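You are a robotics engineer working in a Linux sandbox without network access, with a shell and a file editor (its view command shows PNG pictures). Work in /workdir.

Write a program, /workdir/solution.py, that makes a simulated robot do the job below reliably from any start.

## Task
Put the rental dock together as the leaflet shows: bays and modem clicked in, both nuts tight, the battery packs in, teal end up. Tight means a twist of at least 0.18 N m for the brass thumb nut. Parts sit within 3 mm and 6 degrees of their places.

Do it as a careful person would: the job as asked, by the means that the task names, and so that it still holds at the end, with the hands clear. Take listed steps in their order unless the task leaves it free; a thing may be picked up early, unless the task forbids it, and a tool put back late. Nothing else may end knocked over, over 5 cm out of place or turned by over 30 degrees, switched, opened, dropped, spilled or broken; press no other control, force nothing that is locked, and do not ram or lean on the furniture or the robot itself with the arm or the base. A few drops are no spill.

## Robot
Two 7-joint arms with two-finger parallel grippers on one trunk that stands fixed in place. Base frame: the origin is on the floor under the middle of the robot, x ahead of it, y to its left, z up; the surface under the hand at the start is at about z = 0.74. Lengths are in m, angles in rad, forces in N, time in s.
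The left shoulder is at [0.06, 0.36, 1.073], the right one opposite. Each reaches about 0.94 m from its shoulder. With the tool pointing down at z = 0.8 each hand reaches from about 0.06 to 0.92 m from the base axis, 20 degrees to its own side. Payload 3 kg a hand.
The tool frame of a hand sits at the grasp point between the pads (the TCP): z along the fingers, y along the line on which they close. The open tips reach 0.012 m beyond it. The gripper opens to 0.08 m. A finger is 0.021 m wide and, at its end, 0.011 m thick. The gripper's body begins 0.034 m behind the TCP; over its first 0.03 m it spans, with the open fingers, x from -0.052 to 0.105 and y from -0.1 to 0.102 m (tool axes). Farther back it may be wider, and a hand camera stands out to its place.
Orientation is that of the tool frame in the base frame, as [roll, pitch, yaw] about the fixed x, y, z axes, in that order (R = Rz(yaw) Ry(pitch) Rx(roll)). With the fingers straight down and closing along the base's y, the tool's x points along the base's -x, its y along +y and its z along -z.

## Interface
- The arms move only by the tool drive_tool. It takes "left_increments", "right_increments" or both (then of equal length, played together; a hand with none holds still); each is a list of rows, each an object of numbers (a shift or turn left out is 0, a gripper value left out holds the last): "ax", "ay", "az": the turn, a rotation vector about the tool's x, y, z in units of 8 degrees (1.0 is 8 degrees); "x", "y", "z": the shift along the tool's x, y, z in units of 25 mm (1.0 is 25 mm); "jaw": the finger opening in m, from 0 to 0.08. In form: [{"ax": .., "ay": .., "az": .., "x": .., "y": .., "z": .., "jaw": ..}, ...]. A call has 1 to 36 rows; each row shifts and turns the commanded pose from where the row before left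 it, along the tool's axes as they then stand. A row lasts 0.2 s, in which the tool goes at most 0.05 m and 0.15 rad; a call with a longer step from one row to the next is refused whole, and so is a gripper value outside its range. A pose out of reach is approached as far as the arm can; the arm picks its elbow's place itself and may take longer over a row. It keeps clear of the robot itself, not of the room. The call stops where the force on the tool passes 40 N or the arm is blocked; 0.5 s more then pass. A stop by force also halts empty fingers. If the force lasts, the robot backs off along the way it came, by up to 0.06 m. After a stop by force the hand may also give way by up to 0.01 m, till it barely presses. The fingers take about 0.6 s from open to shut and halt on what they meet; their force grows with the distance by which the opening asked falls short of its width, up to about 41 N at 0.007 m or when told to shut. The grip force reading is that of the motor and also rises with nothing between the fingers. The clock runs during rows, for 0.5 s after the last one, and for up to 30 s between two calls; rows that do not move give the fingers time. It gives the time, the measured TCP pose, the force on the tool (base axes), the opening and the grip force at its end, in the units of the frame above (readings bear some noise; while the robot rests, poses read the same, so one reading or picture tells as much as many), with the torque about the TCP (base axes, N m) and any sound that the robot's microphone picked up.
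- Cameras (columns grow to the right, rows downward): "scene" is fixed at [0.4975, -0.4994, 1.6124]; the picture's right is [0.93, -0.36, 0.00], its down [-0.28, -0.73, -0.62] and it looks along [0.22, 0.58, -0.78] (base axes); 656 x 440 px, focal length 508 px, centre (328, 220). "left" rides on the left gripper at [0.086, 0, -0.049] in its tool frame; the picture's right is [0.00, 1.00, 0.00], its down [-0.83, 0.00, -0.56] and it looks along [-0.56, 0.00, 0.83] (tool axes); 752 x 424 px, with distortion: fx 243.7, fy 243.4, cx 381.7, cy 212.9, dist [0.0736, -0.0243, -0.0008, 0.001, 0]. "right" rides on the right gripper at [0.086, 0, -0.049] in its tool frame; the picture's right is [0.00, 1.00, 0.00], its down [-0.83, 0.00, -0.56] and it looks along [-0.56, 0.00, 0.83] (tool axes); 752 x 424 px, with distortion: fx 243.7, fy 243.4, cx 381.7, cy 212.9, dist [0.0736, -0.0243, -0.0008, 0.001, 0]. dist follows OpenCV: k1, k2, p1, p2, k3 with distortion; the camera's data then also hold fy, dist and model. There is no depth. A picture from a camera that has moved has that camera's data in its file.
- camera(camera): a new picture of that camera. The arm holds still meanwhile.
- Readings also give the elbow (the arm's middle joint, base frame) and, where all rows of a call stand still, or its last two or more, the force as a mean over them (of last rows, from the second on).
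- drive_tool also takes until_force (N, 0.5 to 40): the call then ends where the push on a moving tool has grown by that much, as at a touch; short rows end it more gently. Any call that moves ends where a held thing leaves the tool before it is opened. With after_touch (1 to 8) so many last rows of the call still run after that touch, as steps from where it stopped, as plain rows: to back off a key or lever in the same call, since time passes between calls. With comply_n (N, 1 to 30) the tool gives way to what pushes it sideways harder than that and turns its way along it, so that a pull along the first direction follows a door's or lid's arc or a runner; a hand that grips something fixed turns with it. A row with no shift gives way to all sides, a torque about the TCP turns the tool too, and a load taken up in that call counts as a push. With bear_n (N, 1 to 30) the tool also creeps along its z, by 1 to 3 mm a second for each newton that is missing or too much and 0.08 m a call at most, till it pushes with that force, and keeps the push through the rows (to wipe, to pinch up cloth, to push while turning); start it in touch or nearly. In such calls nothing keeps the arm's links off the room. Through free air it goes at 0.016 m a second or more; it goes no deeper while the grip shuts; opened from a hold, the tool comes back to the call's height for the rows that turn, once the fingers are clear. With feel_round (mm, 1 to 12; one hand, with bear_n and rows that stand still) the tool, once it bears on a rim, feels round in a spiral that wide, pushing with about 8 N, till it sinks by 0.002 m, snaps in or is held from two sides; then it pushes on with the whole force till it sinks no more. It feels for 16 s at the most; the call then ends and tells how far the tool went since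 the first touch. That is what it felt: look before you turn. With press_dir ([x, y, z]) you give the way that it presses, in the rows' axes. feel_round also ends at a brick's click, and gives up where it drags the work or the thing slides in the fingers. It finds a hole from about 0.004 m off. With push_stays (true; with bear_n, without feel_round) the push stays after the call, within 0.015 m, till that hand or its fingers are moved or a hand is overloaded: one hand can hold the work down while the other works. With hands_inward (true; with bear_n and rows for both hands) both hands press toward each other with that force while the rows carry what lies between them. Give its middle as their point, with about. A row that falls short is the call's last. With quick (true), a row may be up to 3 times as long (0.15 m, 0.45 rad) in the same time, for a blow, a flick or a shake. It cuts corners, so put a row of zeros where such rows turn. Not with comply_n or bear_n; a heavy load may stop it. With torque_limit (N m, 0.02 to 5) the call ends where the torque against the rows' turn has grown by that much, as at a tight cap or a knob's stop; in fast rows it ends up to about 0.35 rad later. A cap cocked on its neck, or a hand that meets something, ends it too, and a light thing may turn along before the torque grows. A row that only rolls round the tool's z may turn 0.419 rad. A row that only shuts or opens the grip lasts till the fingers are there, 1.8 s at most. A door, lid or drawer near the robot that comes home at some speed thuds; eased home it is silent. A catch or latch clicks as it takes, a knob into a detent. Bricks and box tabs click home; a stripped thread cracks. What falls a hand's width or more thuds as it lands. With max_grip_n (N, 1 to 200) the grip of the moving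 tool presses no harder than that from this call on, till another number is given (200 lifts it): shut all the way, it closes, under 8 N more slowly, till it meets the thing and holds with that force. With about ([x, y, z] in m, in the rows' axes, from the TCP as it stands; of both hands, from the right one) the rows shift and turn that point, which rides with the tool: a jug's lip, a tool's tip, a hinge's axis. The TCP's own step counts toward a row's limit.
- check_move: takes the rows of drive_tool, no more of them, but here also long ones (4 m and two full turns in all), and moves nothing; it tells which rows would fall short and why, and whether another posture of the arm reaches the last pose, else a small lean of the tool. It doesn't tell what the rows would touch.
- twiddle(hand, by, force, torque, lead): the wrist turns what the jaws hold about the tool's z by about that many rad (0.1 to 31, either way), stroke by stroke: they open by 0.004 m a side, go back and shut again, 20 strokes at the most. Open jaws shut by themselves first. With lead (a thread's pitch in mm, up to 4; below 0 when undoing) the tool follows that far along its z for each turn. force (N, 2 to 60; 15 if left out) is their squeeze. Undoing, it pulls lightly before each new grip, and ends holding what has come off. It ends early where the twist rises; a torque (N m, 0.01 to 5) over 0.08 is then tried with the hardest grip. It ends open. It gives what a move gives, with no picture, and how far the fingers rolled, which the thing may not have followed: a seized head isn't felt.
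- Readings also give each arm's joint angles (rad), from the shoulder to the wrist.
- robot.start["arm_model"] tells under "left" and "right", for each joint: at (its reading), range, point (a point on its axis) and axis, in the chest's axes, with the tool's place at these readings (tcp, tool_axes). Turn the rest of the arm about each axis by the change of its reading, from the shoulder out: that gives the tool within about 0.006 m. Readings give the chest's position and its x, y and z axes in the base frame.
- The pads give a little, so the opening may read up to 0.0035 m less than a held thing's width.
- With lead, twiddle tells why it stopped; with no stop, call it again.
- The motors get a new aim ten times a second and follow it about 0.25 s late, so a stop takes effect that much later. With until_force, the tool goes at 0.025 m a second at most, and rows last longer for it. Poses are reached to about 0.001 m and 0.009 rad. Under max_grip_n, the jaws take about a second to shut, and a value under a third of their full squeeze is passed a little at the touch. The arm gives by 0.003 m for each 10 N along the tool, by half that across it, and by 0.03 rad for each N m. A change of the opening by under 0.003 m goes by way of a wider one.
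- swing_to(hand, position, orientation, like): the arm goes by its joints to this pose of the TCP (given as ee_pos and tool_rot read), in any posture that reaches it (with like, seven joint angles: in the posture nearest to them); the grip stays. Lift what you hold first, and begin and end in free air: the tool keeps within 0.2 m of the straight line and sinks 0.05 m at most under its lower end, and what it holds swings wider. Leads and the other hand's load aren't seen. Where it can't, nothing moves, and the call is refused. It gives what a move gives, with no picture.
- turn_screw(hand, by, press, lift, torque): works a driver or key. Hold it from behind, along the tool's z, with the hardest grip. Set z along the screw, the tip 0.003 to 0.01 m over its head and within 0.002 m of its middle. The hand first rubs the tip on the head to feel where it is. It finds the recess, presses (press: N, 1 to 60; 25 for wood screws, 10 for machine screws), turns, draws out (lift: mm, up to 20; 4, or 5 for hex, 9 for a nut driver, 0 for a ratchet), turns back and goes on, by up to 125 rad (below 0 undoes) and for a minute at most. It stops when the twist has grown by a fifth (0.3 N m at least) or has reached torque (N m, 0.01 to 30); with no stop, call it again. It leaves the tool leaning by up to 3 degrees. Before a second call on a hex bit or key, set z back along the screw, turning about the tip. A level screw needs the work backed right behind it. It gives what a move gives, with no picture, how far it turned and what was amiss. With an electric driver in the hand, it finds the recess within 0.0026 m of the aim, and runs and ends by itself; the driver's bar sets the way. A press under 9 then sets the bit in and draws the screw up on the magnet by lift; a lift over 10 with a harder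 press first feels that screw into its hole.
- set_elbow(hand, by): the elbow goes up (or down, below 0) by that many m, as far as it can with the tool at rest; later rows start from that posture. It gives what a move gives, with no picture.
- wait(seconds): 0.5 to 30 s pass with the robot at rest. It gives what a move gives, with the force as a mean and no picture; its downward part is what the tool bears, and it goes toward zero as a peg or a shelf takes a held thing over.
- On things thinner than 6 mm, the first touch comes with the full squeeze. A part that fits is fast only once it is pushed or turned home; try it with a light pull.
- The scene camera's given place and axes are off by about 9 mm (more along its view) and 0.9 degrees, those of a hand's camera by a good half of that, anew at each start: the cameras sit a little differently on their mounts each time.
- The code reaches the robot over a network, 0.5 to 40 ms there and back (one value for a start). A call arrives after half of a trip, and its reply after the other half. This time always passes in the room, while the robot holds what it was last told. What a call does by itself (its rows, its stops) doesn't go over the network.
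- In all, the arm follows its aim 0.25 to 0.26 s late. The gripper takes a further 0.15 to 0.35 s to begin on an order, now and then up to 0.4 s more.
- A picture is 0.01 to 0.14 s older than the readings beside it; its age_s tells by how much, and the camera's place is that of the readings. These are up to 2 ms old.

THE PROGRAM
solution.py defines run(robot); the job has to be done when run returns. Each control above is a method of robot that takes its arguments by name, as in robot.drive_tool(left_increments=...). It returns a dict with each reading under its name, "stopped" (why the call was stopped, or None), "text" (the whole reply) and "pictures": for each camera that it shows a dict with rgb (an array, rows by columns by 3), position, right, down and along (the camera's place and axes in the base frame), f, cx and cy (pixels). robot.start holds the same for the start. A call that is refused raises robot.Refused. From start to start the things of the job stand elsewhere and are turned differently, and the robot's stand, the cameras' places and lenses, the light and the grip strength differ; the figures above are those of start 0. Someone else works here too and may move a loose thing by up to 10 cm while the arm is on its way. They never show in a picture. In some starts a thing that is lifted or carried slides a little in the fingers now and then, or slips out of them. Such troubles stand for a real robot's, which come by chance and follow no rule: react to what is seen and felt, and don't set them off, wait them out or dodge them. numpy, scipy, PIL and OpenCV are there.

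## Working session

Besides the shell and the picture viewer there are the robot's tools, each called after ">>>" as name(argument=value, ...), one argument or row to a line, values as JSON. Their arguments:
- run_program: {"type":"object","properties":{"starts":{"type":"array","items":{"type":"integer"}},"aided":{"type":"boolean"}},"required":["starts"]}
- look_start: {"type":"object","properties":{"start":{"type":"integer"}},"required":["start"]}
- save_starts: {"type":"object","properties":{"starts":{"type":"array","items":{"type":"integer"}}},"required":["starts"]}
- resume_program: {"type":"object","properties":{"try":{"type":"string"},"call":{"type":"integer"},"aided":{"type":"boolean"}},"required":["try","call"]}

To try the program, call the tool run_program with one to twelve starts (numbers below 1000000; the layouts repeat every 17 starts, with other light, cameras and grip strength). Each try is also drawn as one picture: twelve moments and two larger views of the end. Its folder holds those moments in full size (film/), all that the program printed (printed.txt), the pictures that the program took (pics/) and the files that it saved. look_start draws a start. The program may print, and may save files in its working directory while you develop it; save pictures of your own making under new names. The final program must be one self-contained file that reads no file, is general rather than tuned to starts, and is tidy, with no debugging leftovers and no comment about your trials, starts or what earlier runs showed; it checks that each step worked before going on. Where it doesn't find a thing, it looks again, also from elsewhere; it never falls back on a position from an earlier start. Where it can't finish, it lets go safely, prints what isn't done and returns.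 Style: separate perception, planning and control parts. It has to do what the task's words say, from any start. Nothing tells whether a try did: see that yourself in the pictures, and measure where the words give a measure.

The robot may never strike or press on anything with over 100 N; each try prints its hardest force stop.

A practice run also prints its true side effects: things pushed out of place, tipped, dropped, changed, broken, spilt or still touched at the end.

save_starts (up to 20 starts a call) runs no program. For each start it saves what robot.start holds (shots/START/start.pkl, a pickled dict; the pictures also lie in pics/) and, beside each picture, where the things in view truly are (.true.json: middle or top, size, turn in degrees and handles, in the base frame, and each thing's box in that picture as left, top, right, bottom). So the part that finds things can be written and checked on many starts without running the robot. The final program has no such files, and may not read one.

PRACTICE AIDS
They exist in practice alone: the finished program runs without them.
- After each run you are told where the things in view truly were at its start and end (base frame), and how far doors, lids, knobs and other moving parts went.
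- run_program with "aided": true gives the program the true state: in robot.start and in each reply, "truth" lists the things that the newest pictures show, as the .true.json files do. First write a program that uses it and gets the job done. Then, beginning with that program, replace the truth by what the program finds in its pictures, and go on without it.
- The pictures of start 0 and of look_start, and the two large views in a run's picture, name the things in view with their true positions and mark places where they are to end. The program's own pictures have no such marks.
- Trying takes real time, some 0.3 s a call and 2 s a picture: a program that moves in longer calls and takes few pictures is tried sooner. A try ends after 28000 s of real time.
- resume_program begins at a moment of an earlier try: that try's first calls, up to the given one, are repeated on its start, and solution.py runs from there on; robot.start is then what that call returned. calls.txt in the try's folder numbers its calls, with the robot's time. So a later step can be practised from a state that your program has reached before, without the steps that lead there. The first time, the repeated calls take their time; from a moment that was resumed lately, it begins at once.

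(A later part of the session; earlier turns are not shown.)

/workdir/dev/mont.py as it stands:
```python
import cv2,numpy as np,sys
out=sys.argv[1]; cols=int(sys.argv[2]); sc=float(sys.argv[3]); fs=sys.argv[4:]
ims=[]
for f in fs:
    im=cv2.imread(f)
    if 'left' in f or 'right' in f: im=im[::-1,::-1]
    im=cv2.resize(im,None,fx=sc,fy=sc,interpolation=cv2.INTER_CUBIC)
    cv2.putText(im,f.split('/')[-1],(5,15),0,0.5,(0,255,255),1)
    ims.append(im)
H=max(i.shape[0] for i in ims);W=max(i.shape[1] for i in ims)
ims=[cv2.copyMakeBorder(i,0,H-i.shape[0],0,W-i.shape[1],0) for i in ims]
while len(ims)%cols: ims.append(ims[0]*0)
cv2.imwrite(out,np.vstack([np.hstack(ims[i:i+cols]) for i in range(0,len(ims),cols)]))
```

View /workdir/tmp/a.png

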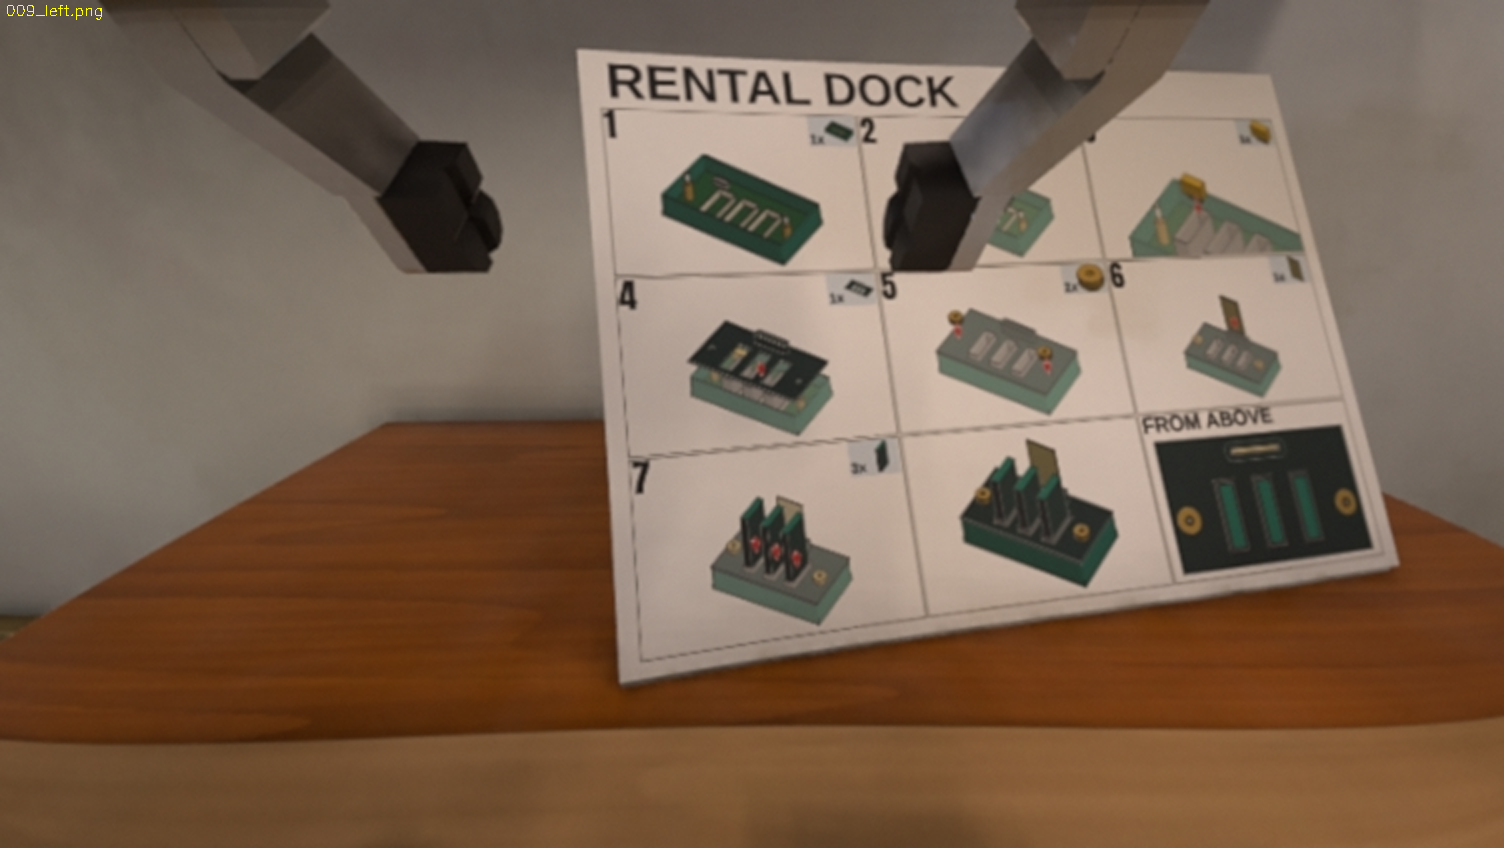

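View /workdir/tmp/b.png

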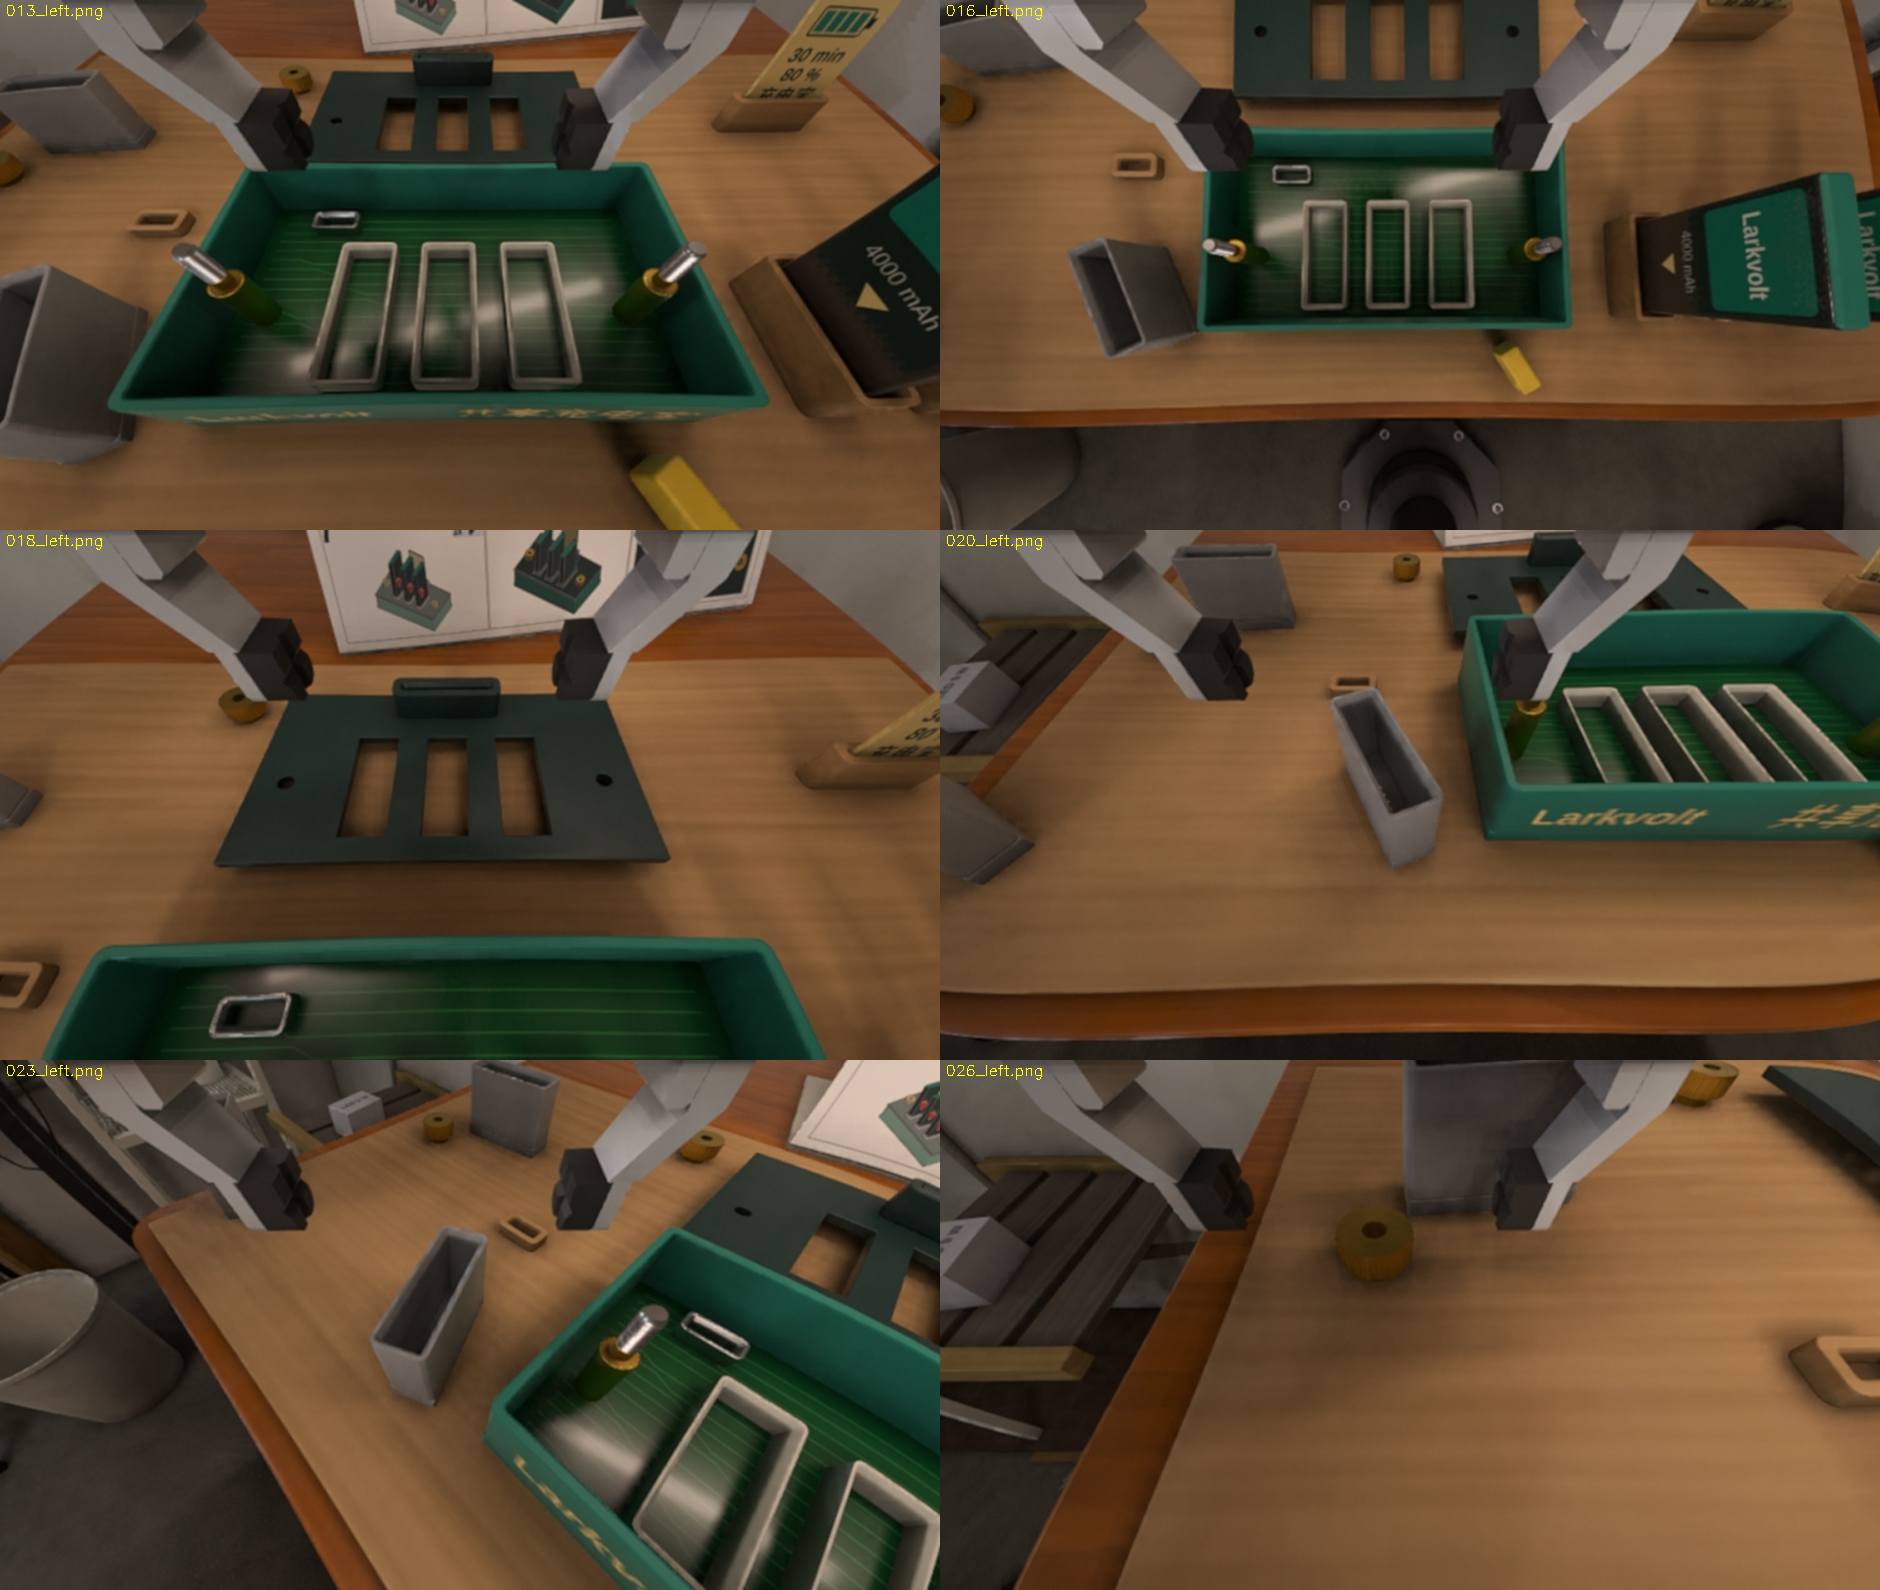

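View /workdir/tmp/c.png

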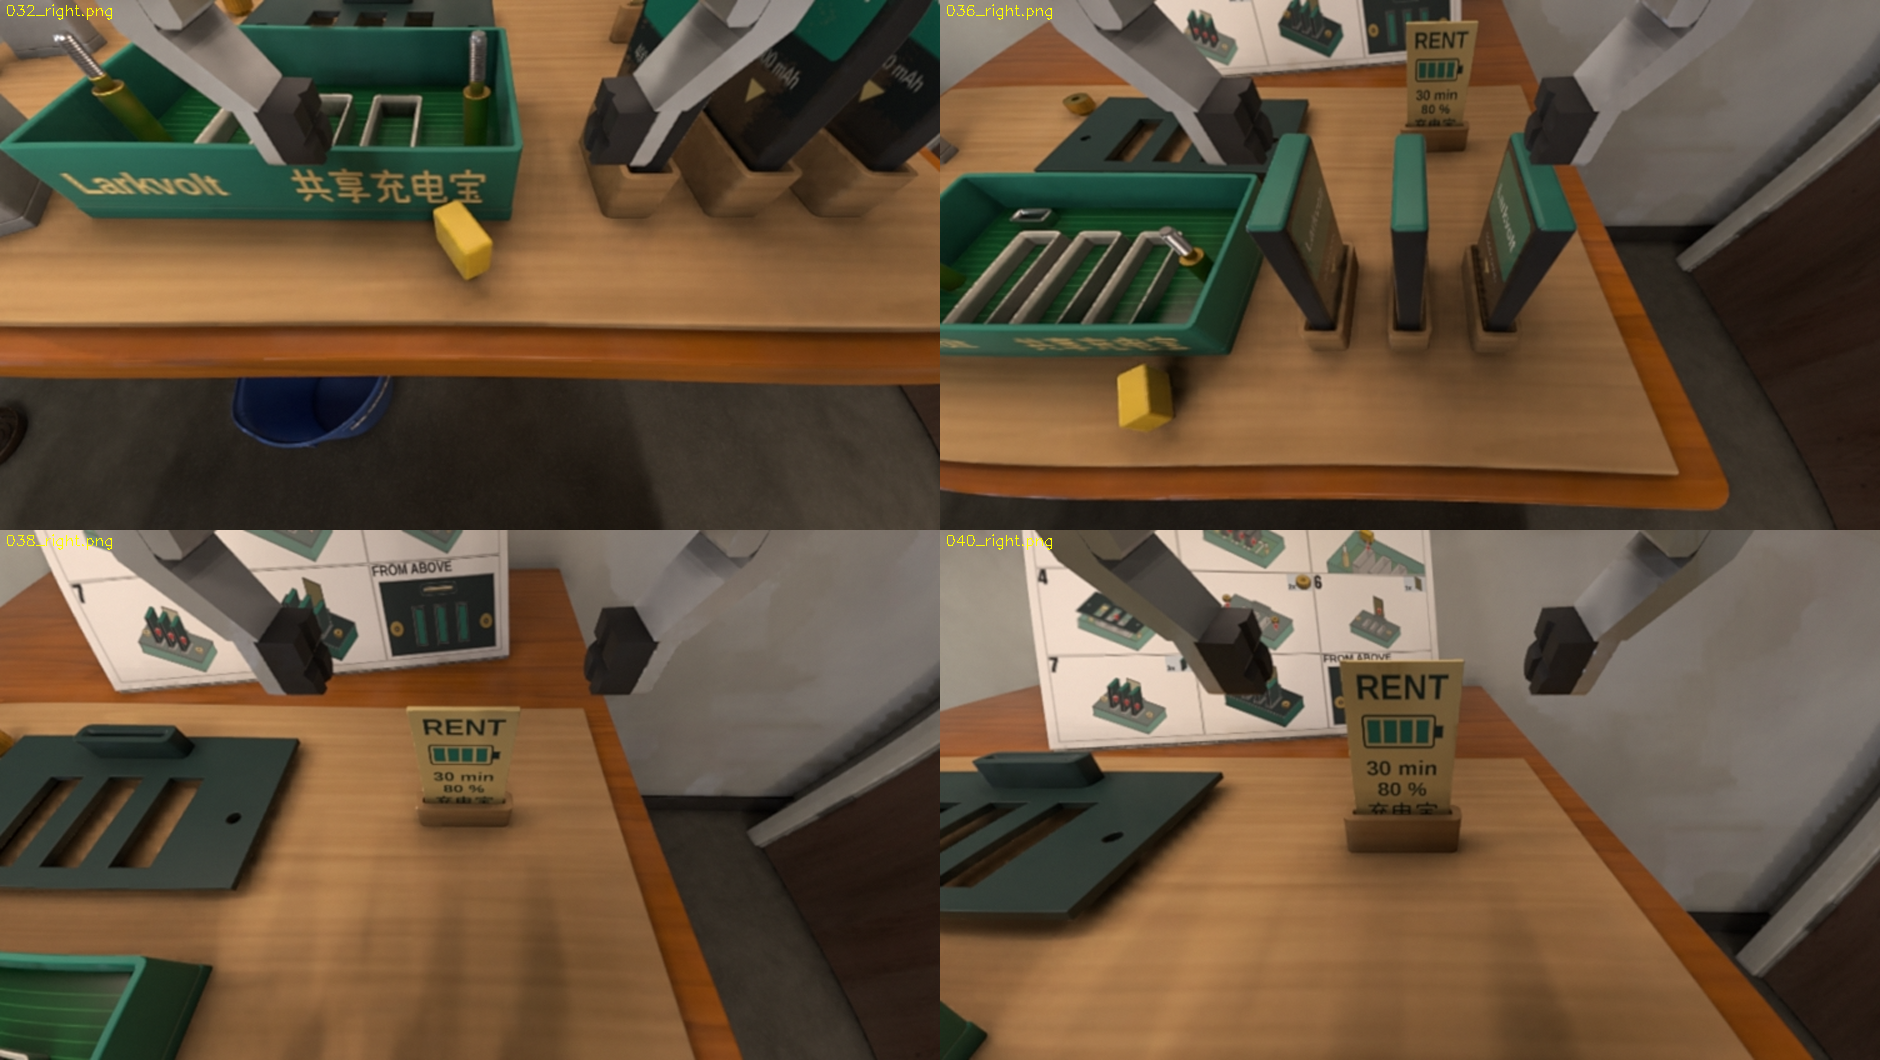

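```bash
cd /workdir; python3 - <<'E'
import pickle
L=pickle.load(open('runs/003_start0/log.pkl','rb'))
n,c,r=L[2]
print(r['taken'],r['text']); print(r['truth']); print({k:v for k,v in r['pictures'][c].items() if k!='rgb'})
E
cat > dev/base.py <<'E'
import numpy as np, cv2, pickle, json, time
from scipy.spatial.transform import Rotation as Rot
np.set_printoptions(suppress=True, linewidth=200)

def down(yaw=0.0, lean=0.0, lean_dir=0.0):
    R = Rot.from_euler('z', yaw).as_matrix() @ np.diag([-1., 1., -1.])
    ax = np.array([np.sin(lean_dir), -np.cos(lean_dir), 0])
    return Rot.from_rotvec(ax*lean).as_matrix() @ R

class Bot:
    def __init__(s, robot):
        s.r = robot; s.last = robot.start; s.log=[]
        s.cmd={h:s.pose(h) for h in ('left','right')}
    def pose(s, h):
        return np.array(s.last[h+'_ee_pos']), Rot.from_euler('xyz', s.last[h+'_tool_rot']).as_matrix()
    def sync(s,h): s.cmd[h]=s.pose(h)
    def rows(s, h, p, R, step=0.04, astep=0.12, jaw=None):
        p0, R0 = s.cmd[h]
        if R is None: R = R0
        rv = Rot.from_matrix(R0.T@R).as_rotvec()
        n = int(max(1, np.ceil(np.linalg.norm(p-p0)/step), np.ceil(np.linalg.norm(rv)/astep)))
        rows=[]
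        for i in range(n):
            Ri = R0@Rot.from_rotvec(rv*i/n).as_matrix()
            d = Ri.T@(p-p0)/n/0.025
            a = rv/n/np.radians(8)
            row=dict(x=d[0],y=d[1],z=d[2],ax=a[0],ay=a[1],az=a[2])
            if jaw is not None: row['jaw']=jaw
            rows.append({k:float(v) for k,v in row.items()})
        s.cmd[h]=(p,R)
        return rows
    def drive(s, h, rows, **kw):
        s.last = s.r.drive_tool(**{h+'_increments':rows}, **kw)
        if s.last['stopped'] or 'bear_n' in kw or 'comply_n' in kw: s.sync(h)
        return s.last
    def show(s,h,tag=''):
        p,R=s.pose(h)
        extra=[l for l in s.last['text'].split('\n') if not l.startswith(('left','right','chest','clock'))]
        print(tag,h,np.round(p,4),s.last[h+'_tool_rot'],s.last['stopped'],'F',s.last[h+'_wrist_force'],'T',s.last[h+'_ft_torque'],'w',s.last[h+'_width'],s.last[h+'_grasp_force'],'t',s.last['clock'],extra)
    def move(s, h, p, R=None, step=0.04, astep=0.12, jaw=None, **kw):
        p=np.array(p,float)
        if R is None: R=s.cmd[h][1]
        rows=s.rows(h,p,R,step,astep,jaw)
        for i in range(0,len(rows),36):
            s.drive(h, rows[i:i+36], **kw)
            if s.last['stopped']: break
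        p1,R1=s.pose(h)
        extra=[l for l in s.last['text'].split('\n') if not l.startswith(('left','right','chest','clock'))]
        print('move',h,np.round(p,4),'err',np.round((p1-p)*1e3,1),np.round(np.degrees(Rot.from_matrix(R1@R.T).as_rotvec()),2),s.last['stopped'],'F',s.last[h+'_wrist_force'],'w',s.last[h+'_width'],'t',s.last['clock'],extra or '')
        return s.last
    def jaw(s,h,w,**kw):
        s.drive(h,[dict(jaw=w)],**kw)
        s.show(h,'jaw %.4f'%w)
    def pic(s, cam, name=None):
        rep = s.r.camera(camera=cam)
        s.log.append((name,cam,rep,{k:v for k,v in s.last.items() if k not in('pictures','truth')}))
        return rep
    def save(s,name='log.pkl'):
        pickle.dump(s.log,open(name,'wb'))
CAM=np.array([0.086,0,-0.049]); AL=np.array([-0.56,0,0.828])
def view(target,dist,yaw,tilt,roll=0):
    # camera axis tilt from vertical (forward +), at yaw
    R=down(yaw,tilt-0.595,yaw)
    R=Rot.from_rotvec(np.array([np.cos(yaw),np.sin(yaw),0])*roll).as_matrix()@R
    c=np.array(target)-R@AL*dist
    return c-R@CAM,R
E
cat > dev/e2.py <<'E'
def run(robot):
    b=Bot(robot)
    b.move('right',[0.45,-0.45,1.05],down())
    h='left'
    b.move(h,[0.62,0.10,1.0],down())
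    for d in (0.002,0.0005,0.0005,-0.0005,-0.0005,-0.0005,0):
        b.move(h,b.cmd[h][0]+[d,0,0])
    b.last=robot.wait(seconds=1); b.show(h)
    for tgt,dist,yaw,tilt,roll in [((0.65,0.06,0.77),0.25,0,0.2,0),((0.65,0.06,0.77),0.19,0,0.2,0),((0.65,0.06,0.77),0.19,0,0.6,0),((0.65,0.08,0.77),0.22,0,0.4,-0.4),((0.65,0.06,0.77),0.22,-0.8,0.4,0),((0.65,0.08,0.77),0.22,-1.57,0.5,0),((0.65,0.08,0.77),0.22,-1.57,0.15,0),((0.65,0.06,0.77),0.24,0,0.4,0),((0.65,0.06,0.77),0.24,0.9,0.5,0),((0.65,0.08,0.77),0.24,1.57,0.5,0),((0.65,0.06,0.77),0.24,0,0.5,0),
        ((0.80,0.06,0.77),0.19,0,0.5,0),((0.80,0.08,0.77),0.19,-0.6,0.6,0),((0.80,0.1,0.77),0.2,-1.0,0.8,0),((0.85,0.08,0.77),0.14,-0.3,0.9,0)]:
        p,R=view(tgt,dist,yaw,tilt,roll)
        b.move(h,p,R); b.pic(h)
    b.move(h,[0.7,0.25,0.95],down())
    for w in (0.06,0.04,0.02,0.0):
        b.jaw(h,w); b.pic(h)
    b.jaw(h,0.08)
    b.save()
E
cat dev/base.py dev/e2.py > solution.py
```

```text
 taken
[{'name': 'dock cover', 'centre': [0.82, 0.06, 0.771], 'size': [0.23, 0.13, 0.026], 'yaw': -90.0, 'tilt': 0, 'foot_top_z': [0.758, 0.784]}, {'name': 'rent sign', 'centre': [0.815, -0.2, 0.803], 'size': [0.056, 0.003, 0.11], 'yaw': -90.0, 'tilt': 0, 'foot_top_z': [0.748, 0.858]}, {'name': 'slim battery pack', 'centre': [0.625, -0.12, 0.808], 'size': [0.015, 0.062, 0.12], 'yaw': -90.0, 'tilt': 0, 'foot_top_z': [0.748, 0.868]}, {'name': 'slim battery pack', 'centre': [0.625, -0.175, 0.808], 'size': [0.015, 0.062, 0.12], 'yaw': -90.0, 'tilt': 0, 'foot_top_z': [0.748, 0.868]}, {'name': 'slim battery pack', 'centre': [0.625, -0.23, 0.808], 'size': [0.015, 0.062, 0.12], 'yaw': -90.0, 'tilt': 0, 'foot_top_z': [0.748, 0.868]}, {'name': 'charging bay', 'centre': [0.607, 0.225, 0.773], 'size': [0.023, 0.07, 0.05], 'yaw': -66.0, 'tilt':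 0, 'foot_top_z': [0.748, 0.798]}, {'name': 'charging bay', 'centre': [0.794, 0.343, 0.773], 'size': [0.023, 0.07, 0.05], 'yaw': -175.0, 'tilt': 0, 'foot_top_z': [0.748, 0.798]}, {'name': 'charging bay', 'centre': [0.594, 0.43, 0.773], 'size': [0.023, 0.07, 0.05], 'yaw': 150.0, 'tilt': 0, 'foot_top_z': [0.748, 0.798]}, {'name': 'modem plug', 'centre': [0.556, -0.028, 0.763], 'size': [0.03, 0.014, 0.031], 'yaw': 30.0, 'tilt': 0, 'foot_top_z': [0.748, 0.779]}, {'name': 'brass thumb nut', 'centre': [0.88, 0.21, 0.756], 'size': [0.026, 0.026, 0.016], 'yaw': -152.0, 'tilt': 0, 'foot_top_z': [0.748, 0.764]}, {'name': 'brass thumb nut', 'centre': [0.752, 0.389, 0.756], 'size': [0.026, 0.026, 0.016], 'yaw': 79.0, 'tilt': 0, 'foot_top_z': [0.748, 0.764]}, {'name': 'rental dock board', 'centre': [0.735, 0.06, 0.758], 'size': [0.76, 0.42, 0.036], 'yaw': -90.0, 'tilt': 0, 'foot_top_z': [0.74, 0.776]}, {'name': 'rental dock case', 'centre': [0.65, 0.06, 0.783], 'size': [0.23, 0.13, 0.071], 'yaw': -90.0, 'tilt': 0, 'foot_top_z': [0.748, 0.819]}, {'name': 'rental dock leaflet', 'centre': [1.098, -0.027, 0.873], 'size': [0.42, 0.193, 0.265], 'yaw': -80.0, 'tilt': 0, 'foot_top_z': [0.74, 1.005]}]
{'position': array([0.7502, 0.0795, 0.9867]), 'right': array([ 0.0024,  1.    , -0.0047]), 'down': array([0.5015, 0.0028, 0.8652]), 'along': array([ 0.8652, -0.0045, -0.5014]), 'f': 243.7, 'cx': 381.7, 'cy': 212.9, 'fy': 243.4, 'dist': array([ 0.0736, -0.0243, -0.0008,  0.001 ,  0.    ]), 'model': 'radial', 'age_s': 0.021}
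```

>>> run_program(
  starts=[0],
  aided=true,
)

```text
start 0: the program ran to its end; ended at 49 s after 50 calls; force stops 0; side effects: none; picture: runs/004_start0/film.png
truly, at the start (base frame, m): dock cover middle [0.82, 0.06, 0.771], turned -90.0 degrees; rent sign middle [0.815, -0.2, 0.803], turned -90.0 degrees; slim battery pack middle [0.625, -0.12, 0.808], turned -90.0 degrees; slim battery pack middle [0.625, -0.175, 0.808], turned -90.0 degrees; slim battery pack middle [0.625, -0.23, 0.808], turned -90.0 degrees; charging bay middle [0.607, 0.225, 0.773], turned -66.0 degrees; charging bay middle [0.794, 0.343, 0.773], turned -175.0 degrees; charging bay middle [0.594, 0.43, 0.773], turned 150.0 degrees; modem plug middle [0.556, -0.028, 0.763], turned 30.0 degrees; brass thumb nut middle [0.88, 0.21, 0.756], turned -152.0 degrees; brass thumb nut middle [0.752, 0.389, 0.756], turned 79.0 degrees; rental dock case middle [0.65, 0.06, 0.783], turned -90.0 degrees; rental dock board middle [0.735, 0.06, 0.758], turned -90.0 degrees
truly, at the end (base frame, m): dock cover middle [0.82, 0.06, 0.771], turned -90.0 degrees; rent sign middle [0.815, -0.2, 0.803], turned -90.0 degrees; slim battery pack middle [0.625, -0.12, 0.808], turned -90.0 degrees; slim battery pack middle [0.625, -0.175, 0.808], turned -90.0 degrees; slim battery pack middle [0.625, -0.23, 0.808], turned -90.0 degrees; charging bay middle [0.607, 0.225, 0.773], turned -66.0 degrees; charging bay middle [0.794, 0.343, 0.773], turned -175.0 degrees; charging bay middle [0.594, 0.43, 0.773], turned 150.0 degrees; modem plug middle [0.556, -0.028, 0.763], turned 30.0 degrees; brass thumb nut middle [0.88, 0.21, 0.756], turned -152.0 degrees; brass thumb nut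 middle [0.752, 0.389, 0.756], turned 79.0 degrees; rental dock case middle [0.65, 0.06, 0.783], turned -90.0 degrees; rental dock board middle [0.735, 0.06, 0.758], turned -90.0 degrees
-0.02] w 0.0799 0.0 t 12.2 []
move left [0.661  0.06   0.9366] err [ 1.6 -1.4  0.4] [ 0.08 -0.17 -0.13] None F [-0.2, 0.4, 0.1] w 0.0799 t 13.5 
move left [0.6729 0.06   0.8778] err [ 1.8 -1.2 -0.7] [ 0.08 -0.17 -0.13] None F [0.2, -1.2, 0.0] w 0.0799 t 14.4 
move left [0.6291 0.06   0.8782] err [ 0.5 -0.1 -1. ] [-0.21 -0.11  0.09] None F [0.8, -0.2, -0.1] w 0.0799 t 15.8 
move left [0.6393 0.1337 0.897 ] err [ 0.5 -0.5  0.8] [ 0.11 -0.21 -0.13] None F [0.7, 0.6, 0.3] w 0.0799 t 17.3 
move left [0.6426 0.0677 0.9078] err [ 0.6 -0.9 -0.1] [0.02 0.14 0.04] None F [-0.1, 0.3, 0.1] w 0.0799 t 19.6 
move left [0.65   0.1044 0.9061] err [ 1.2 -0.2 -0.1] [ 0.06 -0.09 -0.27] None F [0.0, -0.5, -0.1] w 0.0799 t 21.6 
move left [0.65   0.0563 0.9062] err [ 1.5 -0.3  0.3] [-0.11 -0.19  0.05] None F [-0.3, 0.6, 0.8] w 0.0799 t 22.8 
move left [0.6315 0.06   0.9263] err [0.7 0.2 0. ] [-0.09 -0.06 -0.01] None F [0.3, -0.5, 0.9] w 0.0799 t 26.2 
move left [0.6289 0.0334 0.9236] err [-0.1  0.5 -0.3] [-0.02  0.06  0.03] None F [-0.6, 0.1, -0.4] w 0.0799 t 28.3 
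move left [0.65   0.046  0.9236] err [ 0.6 -0.  -0.3] [0.23 0.09 0.03] None F [-0.5, 0.3, 0.7] w 0.0799 t 30.3 
move left [0.616  0.06   0.9236] err [ 1.2 -0.6 -0.3] [ 0.02 -0.06 -0.27] None F [-0.1, 0.4, 0.4] w 0.0799 t 33.6 
move left [0.79   0.06   0.8798] err [-1.1 -0.5 -0.6] [ 0.02  0.06 -0.09] None F [0.0, -0.6, -0.8] w 0.0799 t 35.7 
move left [0.7827 0.0918 0.8782] err [-0.5 -0.8 -0.5] [-0.14 -0.04 -0.21] None F [-0.3, -0.1, -0.1] w 0.0799 t 37.5 
move left [0.7734 0.1414 0.8789] err [ 0.5 -0.9  0.1] [ 0.34  0.11 -0.07] None F [0.0, 1.3, 0.2] w 0.0799 t 39.0 
move left [0.8377 0.0838 0.8361] err [ 2.9 -0.8 -0.1] [-0.2   0.    0.13] None F [0.1, 1.4, 0.2] w 0.0799 t 40.7 
move left [0.7  0.25 0.95] err [ 2.2  1.5 -0.5] [ 0.09 -0.11 -0.09] None F [0.1, 0.5, 0.4] w 0.0799 t 43.0 
jaw 0.0600 left [0.7023 0.2513 0.9496] [3.14, 0.002, 3.14] None F [-0.3, -0.1, 0.3] T [-0.01, -0.01, -0.01] w 0.0601 0.1 t 44.1 []
jaw 0.0400 left [0.7023 0.2514 0.9496] [3.14, 0.002, 3.14] None F [-0.6, -0.4, 0.5] T [-0.03, 0.0, -0.01] w 0.0398 0.1 t 45.2 []
jaw 0.0200 left [0.7023 0.2515 0.9505] [3.14, 0.002, 3.14] None F [-0.1, 0.4, 0.8] T [0.02, 0.01, 0.01] w 0.0197 0.0 t 46.4 []
jaw 0.0000 left [0.7023 0.2515 0.9505] [3.14, 0.002, 3.14] None F [0.5, -0.8, 0.4] T [-0.01, 0.03, 0.01] w 0.0001 31.3 t 47.5 []
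jaw 0.0800 left [0.7024 0.2515 0.9502] [3.14, 0.002, 3.14] None F [-0.6, 0.0, 0.5] T [0.01, 0.0, -0.01] w 0.0798 0.1 t 48.9 []
```

```bash
cd /workdir; head -12 runs/004_start0/printed.txt | cut -c1-150; P=runs/004_start0/pics; python3 dev/mont.py tmp/a.png 3 0.85 $(ls $P/*_left.png | sed -n '2,19p')
```

```text
move right [ 0.45 -0.45  1.05] err [-0.7  0.3 -0.6] [ 0.21 -0.11  0.09] None F [-0.3, 1.6, -0.3] w 0.08 t 2.5 
move left [0.62 0.1  1.  ] err [ 0.  -0.1  0.9] [-0.03  0.   -0.02] None F [-0.6, 0.4, 0.3] w 0.0799 t 4.9 
move left [0.622 0.1   1.   ] err [ 0.5 -0.9  0.7] [-0.03  0.   -0.02] None F [-0.3, -0.1, 0.6] w 0.0799 t 6.4 
move left [0.6225 0.1    1.    ] err [ 0.1 -0.9  0.7] [-0.03  0.   -0.02] None F [-0.3, -0.4, 0.4] w 0.0799 t 7.1 
move left [0.623 0.1   1.   ] err [ 0.5 -1.   0.8] [-0.03  0.   -0.02] None F [-0.6, 0.1, 0.5] w 0.0799 t 7.8 
move left [0.6225 0.1    1.    ] err [ 1.1 -0.9 -0.4] [-0.03  0.   -0.02] None F [1.0, -0.7, 0.3] w 0.0799 t 8.5 
move left [0.622 0.1   1.   ] err [ 0.6 -0.6 -0.2] [-0.03  0.   -0.02] None F [0.2, 0.5, -0.2] w 0.0799 t 9.2 
move left [0.6215 0.1    1.    ] err [ 1.2 -0.6 -0.2] [-0.03  0.   -0.02] None F [0.2, 0.0, -0.2] w 0.0799 t 9.9 
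move left [0.6215 0.1    1.    ] err [ 1.2 -0.6 -0.3] [-0.03  0.   -0.02] None F [-0.5, 0.4, 0.7] w 0.0799 t 10.7 
 left [0.6227 0.0994 0.9998] [-3.141, 0.0, -3.142] None F [0.5, -0.1, 0.1] T [0.04, 0.02, -0.02] w 0.0799 0.0 t 12.2 []
move left [0.661  0.06   0.9366] err [ 1.6 -1.4  0.4] [ 0.08 -0.17 -0.13] None F [-0.2, 0.4, 0.1] w 0.0799 t 13.5 
move left [0.6729 0.06   0.8778] err [ 1.8 -1.2 -0.7] [ 0.08 -0.17 -0.13] None F [0.2, -1.2, 0.0] w 0.0799 t 14.4 
```

View /workdir/tmp/a.png

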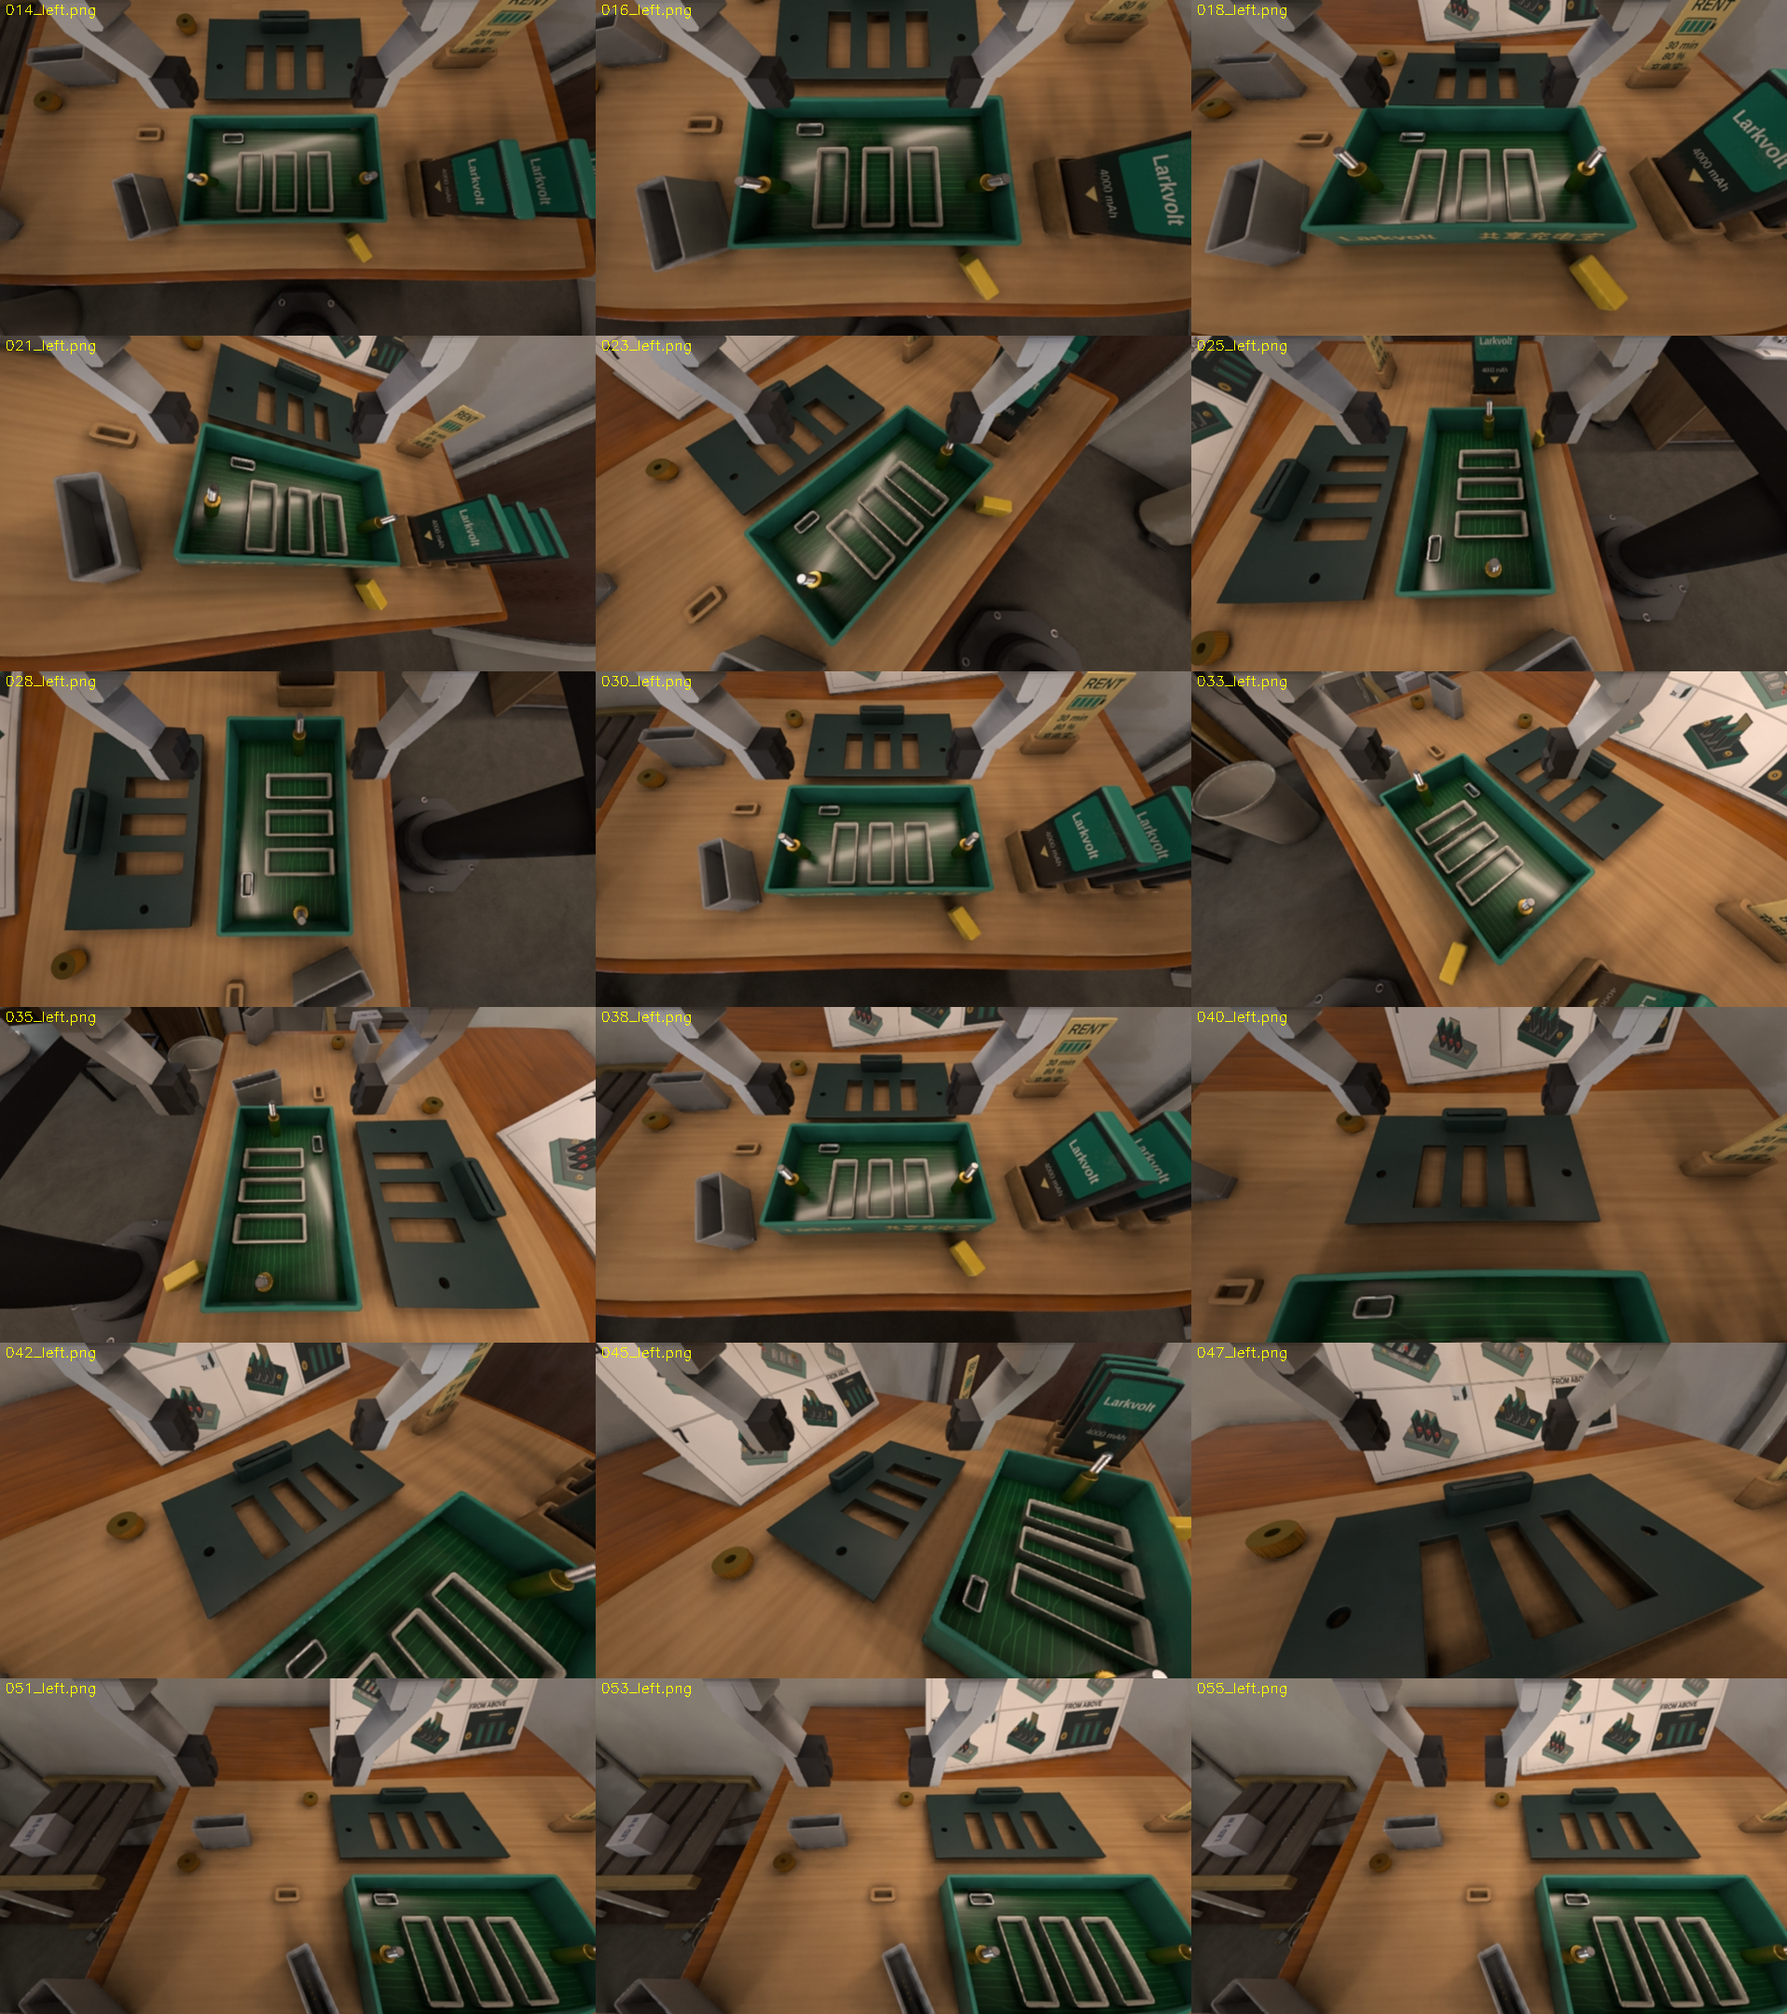

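```bash
cd /workdir; cat > dev/ba.py <<'E'
import pickle,cv2,numpy as np,sys
from scipy.spatial.transform import Rotation as Rot
from scipy.optimize import least_squares
from scipy.sparse import lil_matrix
np.set_printoptions(suppress=True,linewidth=200,precision=3)
L=[]
for f in sys.argv[2:]: L+=pickle.load(open(f,'rb'))
hand=sys.argv[1]
P=[e[2]['pictures'][e[1]] for e in L if e[1]==hand]
K=np.array([[P[0]['f'],0,P[0]['cx']],[0,P[0]['fy'],P[0]['cy']],[0,0,1]]);D=P[0]['dist']
sift=cv2.SIFT_create(contrastThreshold=0.012,enable_precise_upscale=True)
F=[]
Rs=[];ps=[]
for p in P:
    g=cv2.cvtColor(p['rgb'],cv2.COLOR_RGB2GRAY)
    m=np.full(g.shape,255,np.uint8); m[285:,100:660]=0
    k,d=sift.detectAndCompute(g,m)
    uv=np.array([a.pt for a in k]); n=cv2.undistortPoints(uv[:,None],K,D)[:,0]
    F.append((uv,n,d))
    R=np.array([p['right'],p['down'],p['along']]).T
    Rs.append(Rot.from_matrix(R).as_matrix()); ps.append(p['position'])
Rs=np.array(Rs);ps=np.array(ps)
obs=[]
bf=cv2.BFMatcher()
for i in range(len(P)):
    for j in range(i):
        if np.linalg.norm(ps[i]-ps[j])<0.02: continue
        for a,b in bf.knnMatch(F[i][2],F[j][2],k=2):
            if a.distance<0.7*b.distance:
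                d1=Rs[i]@np.r_[F[i][1][a.queryIdx],1]; d2=Rs[j]@np.r_[F[j][1][a.trainIdx],1]
                n=np.cross(d1,d2); 
                if np.linalg.norm(n)<0.1: continue
                n/=np.linalg.norm(n)
                if abs(n@(ps[i]-ps[j]))<0.01: obs.append((i,j,*F[i][0][a.queryIdx],*F[j][0][a.trainIdx]))
obs=np.array(obs); I=obs[:,0].astype(int);J=obs[:,1].astype(int); print(len(obs))
def res(x,free,intr):
    dR=Rot.from_rotvec(x[3:6]*np.pi/180).as_matrix()
    e=x[12:].reshape(-1,6)*free
    R=Rs@dR@Rot.from_rotvec(e[:,3:]*np.pi/180).as_matrix(); p=ps+Rs@x[:3]*1e-3+e[:,:3]*1e-3
    K2=K.copy(); y=x[6:12]*intr; K2[0,0]+=y[0];K2[1,1]+=y[0];K2[0,2]+=y[1];K2[1,2]+=y[2]; D2=D+np.array([y[3],y[4],0,0,0])*0.01
    n1=cv2.undistortPoints(obs[:,None,2:4].copy(),K2,D2)[:,0];n2=cv2.undistortPoints(obs[:,None,4:6].copy(),K2,D2)[:,0]
    n1=np.c_[n1,np.ones(len(n1))];n2=np.c_[n2,np.ones(len(n1))]
    d1=np.einsum('nij,nj->ni',R[I],n1);d2=np.einsum('nij,nj->ni',R[J],n2)
    t=p[I]-p[J]
    a=np.cross(t,d2);b=np.cross(t,d1)
    a1=np.einsum('nji,nj->ni',R[I],a);b1=np.einsum('nji,nj->ni',R[J],b)
    r=(d1*a).sum(1)/np.sqrt((a1[:,:2]**2).sum(1)+(b1[:,:2]**2).sum(1))*243
    return np.r_[r,(x[12:].reshape(-1,6)/[.7,.7,.7,.2,.2,.2]).ravel()*0.3,x[6:12]*0.01]
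x=np.zeros(12+6*len(P))
for free,intr in((0,0),(0,1),(1,0),(1,1)):
    s=least_squares(res,x,args=(free,intr),loss='soft_l1',f_scale=0.3,max_nfev=30)
    r=s.fun[:len(obs)]
    print(free,intr,'median',np.median(abs(r)),'mount',s.x[:6],'intr',s.x[6:12])
    if free: print(s.x[12:].reshape(-1,6).std(0))
    if (free,intr)==(1,0): np.save('tmp/ba.npy',s.x); print(s.x[12:].reshape(-1,6))
E
time python3 dev/ba.py left runs/004_start0/log.pkl runs/003_start0/log.pkl
```

```text
3396
0 0 median 0.715965362163292 mount [-3.597  3.321 -3.209  0.499 -0.322  0.043] intr [0. 0. 0. 0. 0. 0.]
0 1 median 0.7059002838064914 mount [-3.262  3.536 -3.271  0.485 -0.198  0.061] intr [-1.196  1.446  0.155  0.768 -0.258  0.   ]
1 0 median 0.5617515946619509 mount [-1.847  0.585  0.265  0.058 -0.233 -0.129] intr [-0.  0. -0. -0. -0. -0.]
[2.215 2.352 2.26  0.822 0.462 0.403]
[[ 2.78   0.314 -1.321  0.334 -0.113  0.551]
 [ 0.55   3.263 -2.411 -0.566 -1.01   0.465]
 [ 1.795  0.137 -0.404  0.39  -0.329  0.159]
 [ 3.405  2.752  2.134  0.684 -0.342  0.533]
 [ 0.779  2.216  4.787  0.44  -0.753 -0.277]
 [-2.418 -0.499  0.659  0.102  0.898 -0.241]
 [-1.439  4.306 -0.094 -0.061  0.586  0.094]
 [ 0.463 -0.172 -1.814 -0.149 -0.137  0.293]
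 [-0.818 -6.869 -1.333 -0.465 -0.127 -1.11 ]
 [-5.969  3.317  3.574  1.591 -1.139 -1.044]
 [ 1.363 -0.381 -1.475  0.141 -0.052  0.236]
 [-2.144 -2.056 -1.391 -1.495  0.581 -0.262]
 [ 1.474  1.852  0.061 -0.113 -0.333  0.25 ]
 [-0.481 -0.642  2.065  1.188  0.823  0.562]
 [-1.342 -0.046  3.479  0.358 -0.042  0.002]
 [ 1.299  1.887  0.877  0.245 -0.035 -0.168]
 [-1.341  1.618  0.063 -0.228  0.039 -0.132]
 [-0.351  0.404  2.307 -0.033  0.137  0.045]
 [ 0.632  0.399  1.86   0.102  0.091 -0.043]
 [ 2.758 -1.214  1.319  0.822  0.301  0.451]
 [ 3.394  0.382  0.091  0.142  0.065 -0.206]
 [ 0.208  0.058 -4.095 -1.027 -0.033 -0.149]
 [-4.032 -1.168 -3.585 -2.122 -0.086 -0.102]
 [-1.148 -1.058 -2.573 -0.966 -0.047  0.453]
 [-0.437 -1.368 -0.393 -1.249  0.478 -0.348]
 [ 3.616 -0.198  2.755  0.839  0.117 -0.02 ]
 [-0.368 -5.511 -0.848 -1.303  0.368 -0.075]
 [-2.169 -1.87  -3.618 -0.242  0.139 -0.045]]
1 1 median 0.598800102401242 mount [-1.042  0.809 -1.205 -0.034  0.042 -0.099] intr [ 5.38   2.87   0.982  2.252 -0.907  0.   ]
[2.095 2.278 2.537 0.856 0.586 0.358]
real	1m8.100s
user	1m26.326s
sys	0m2.381s
```

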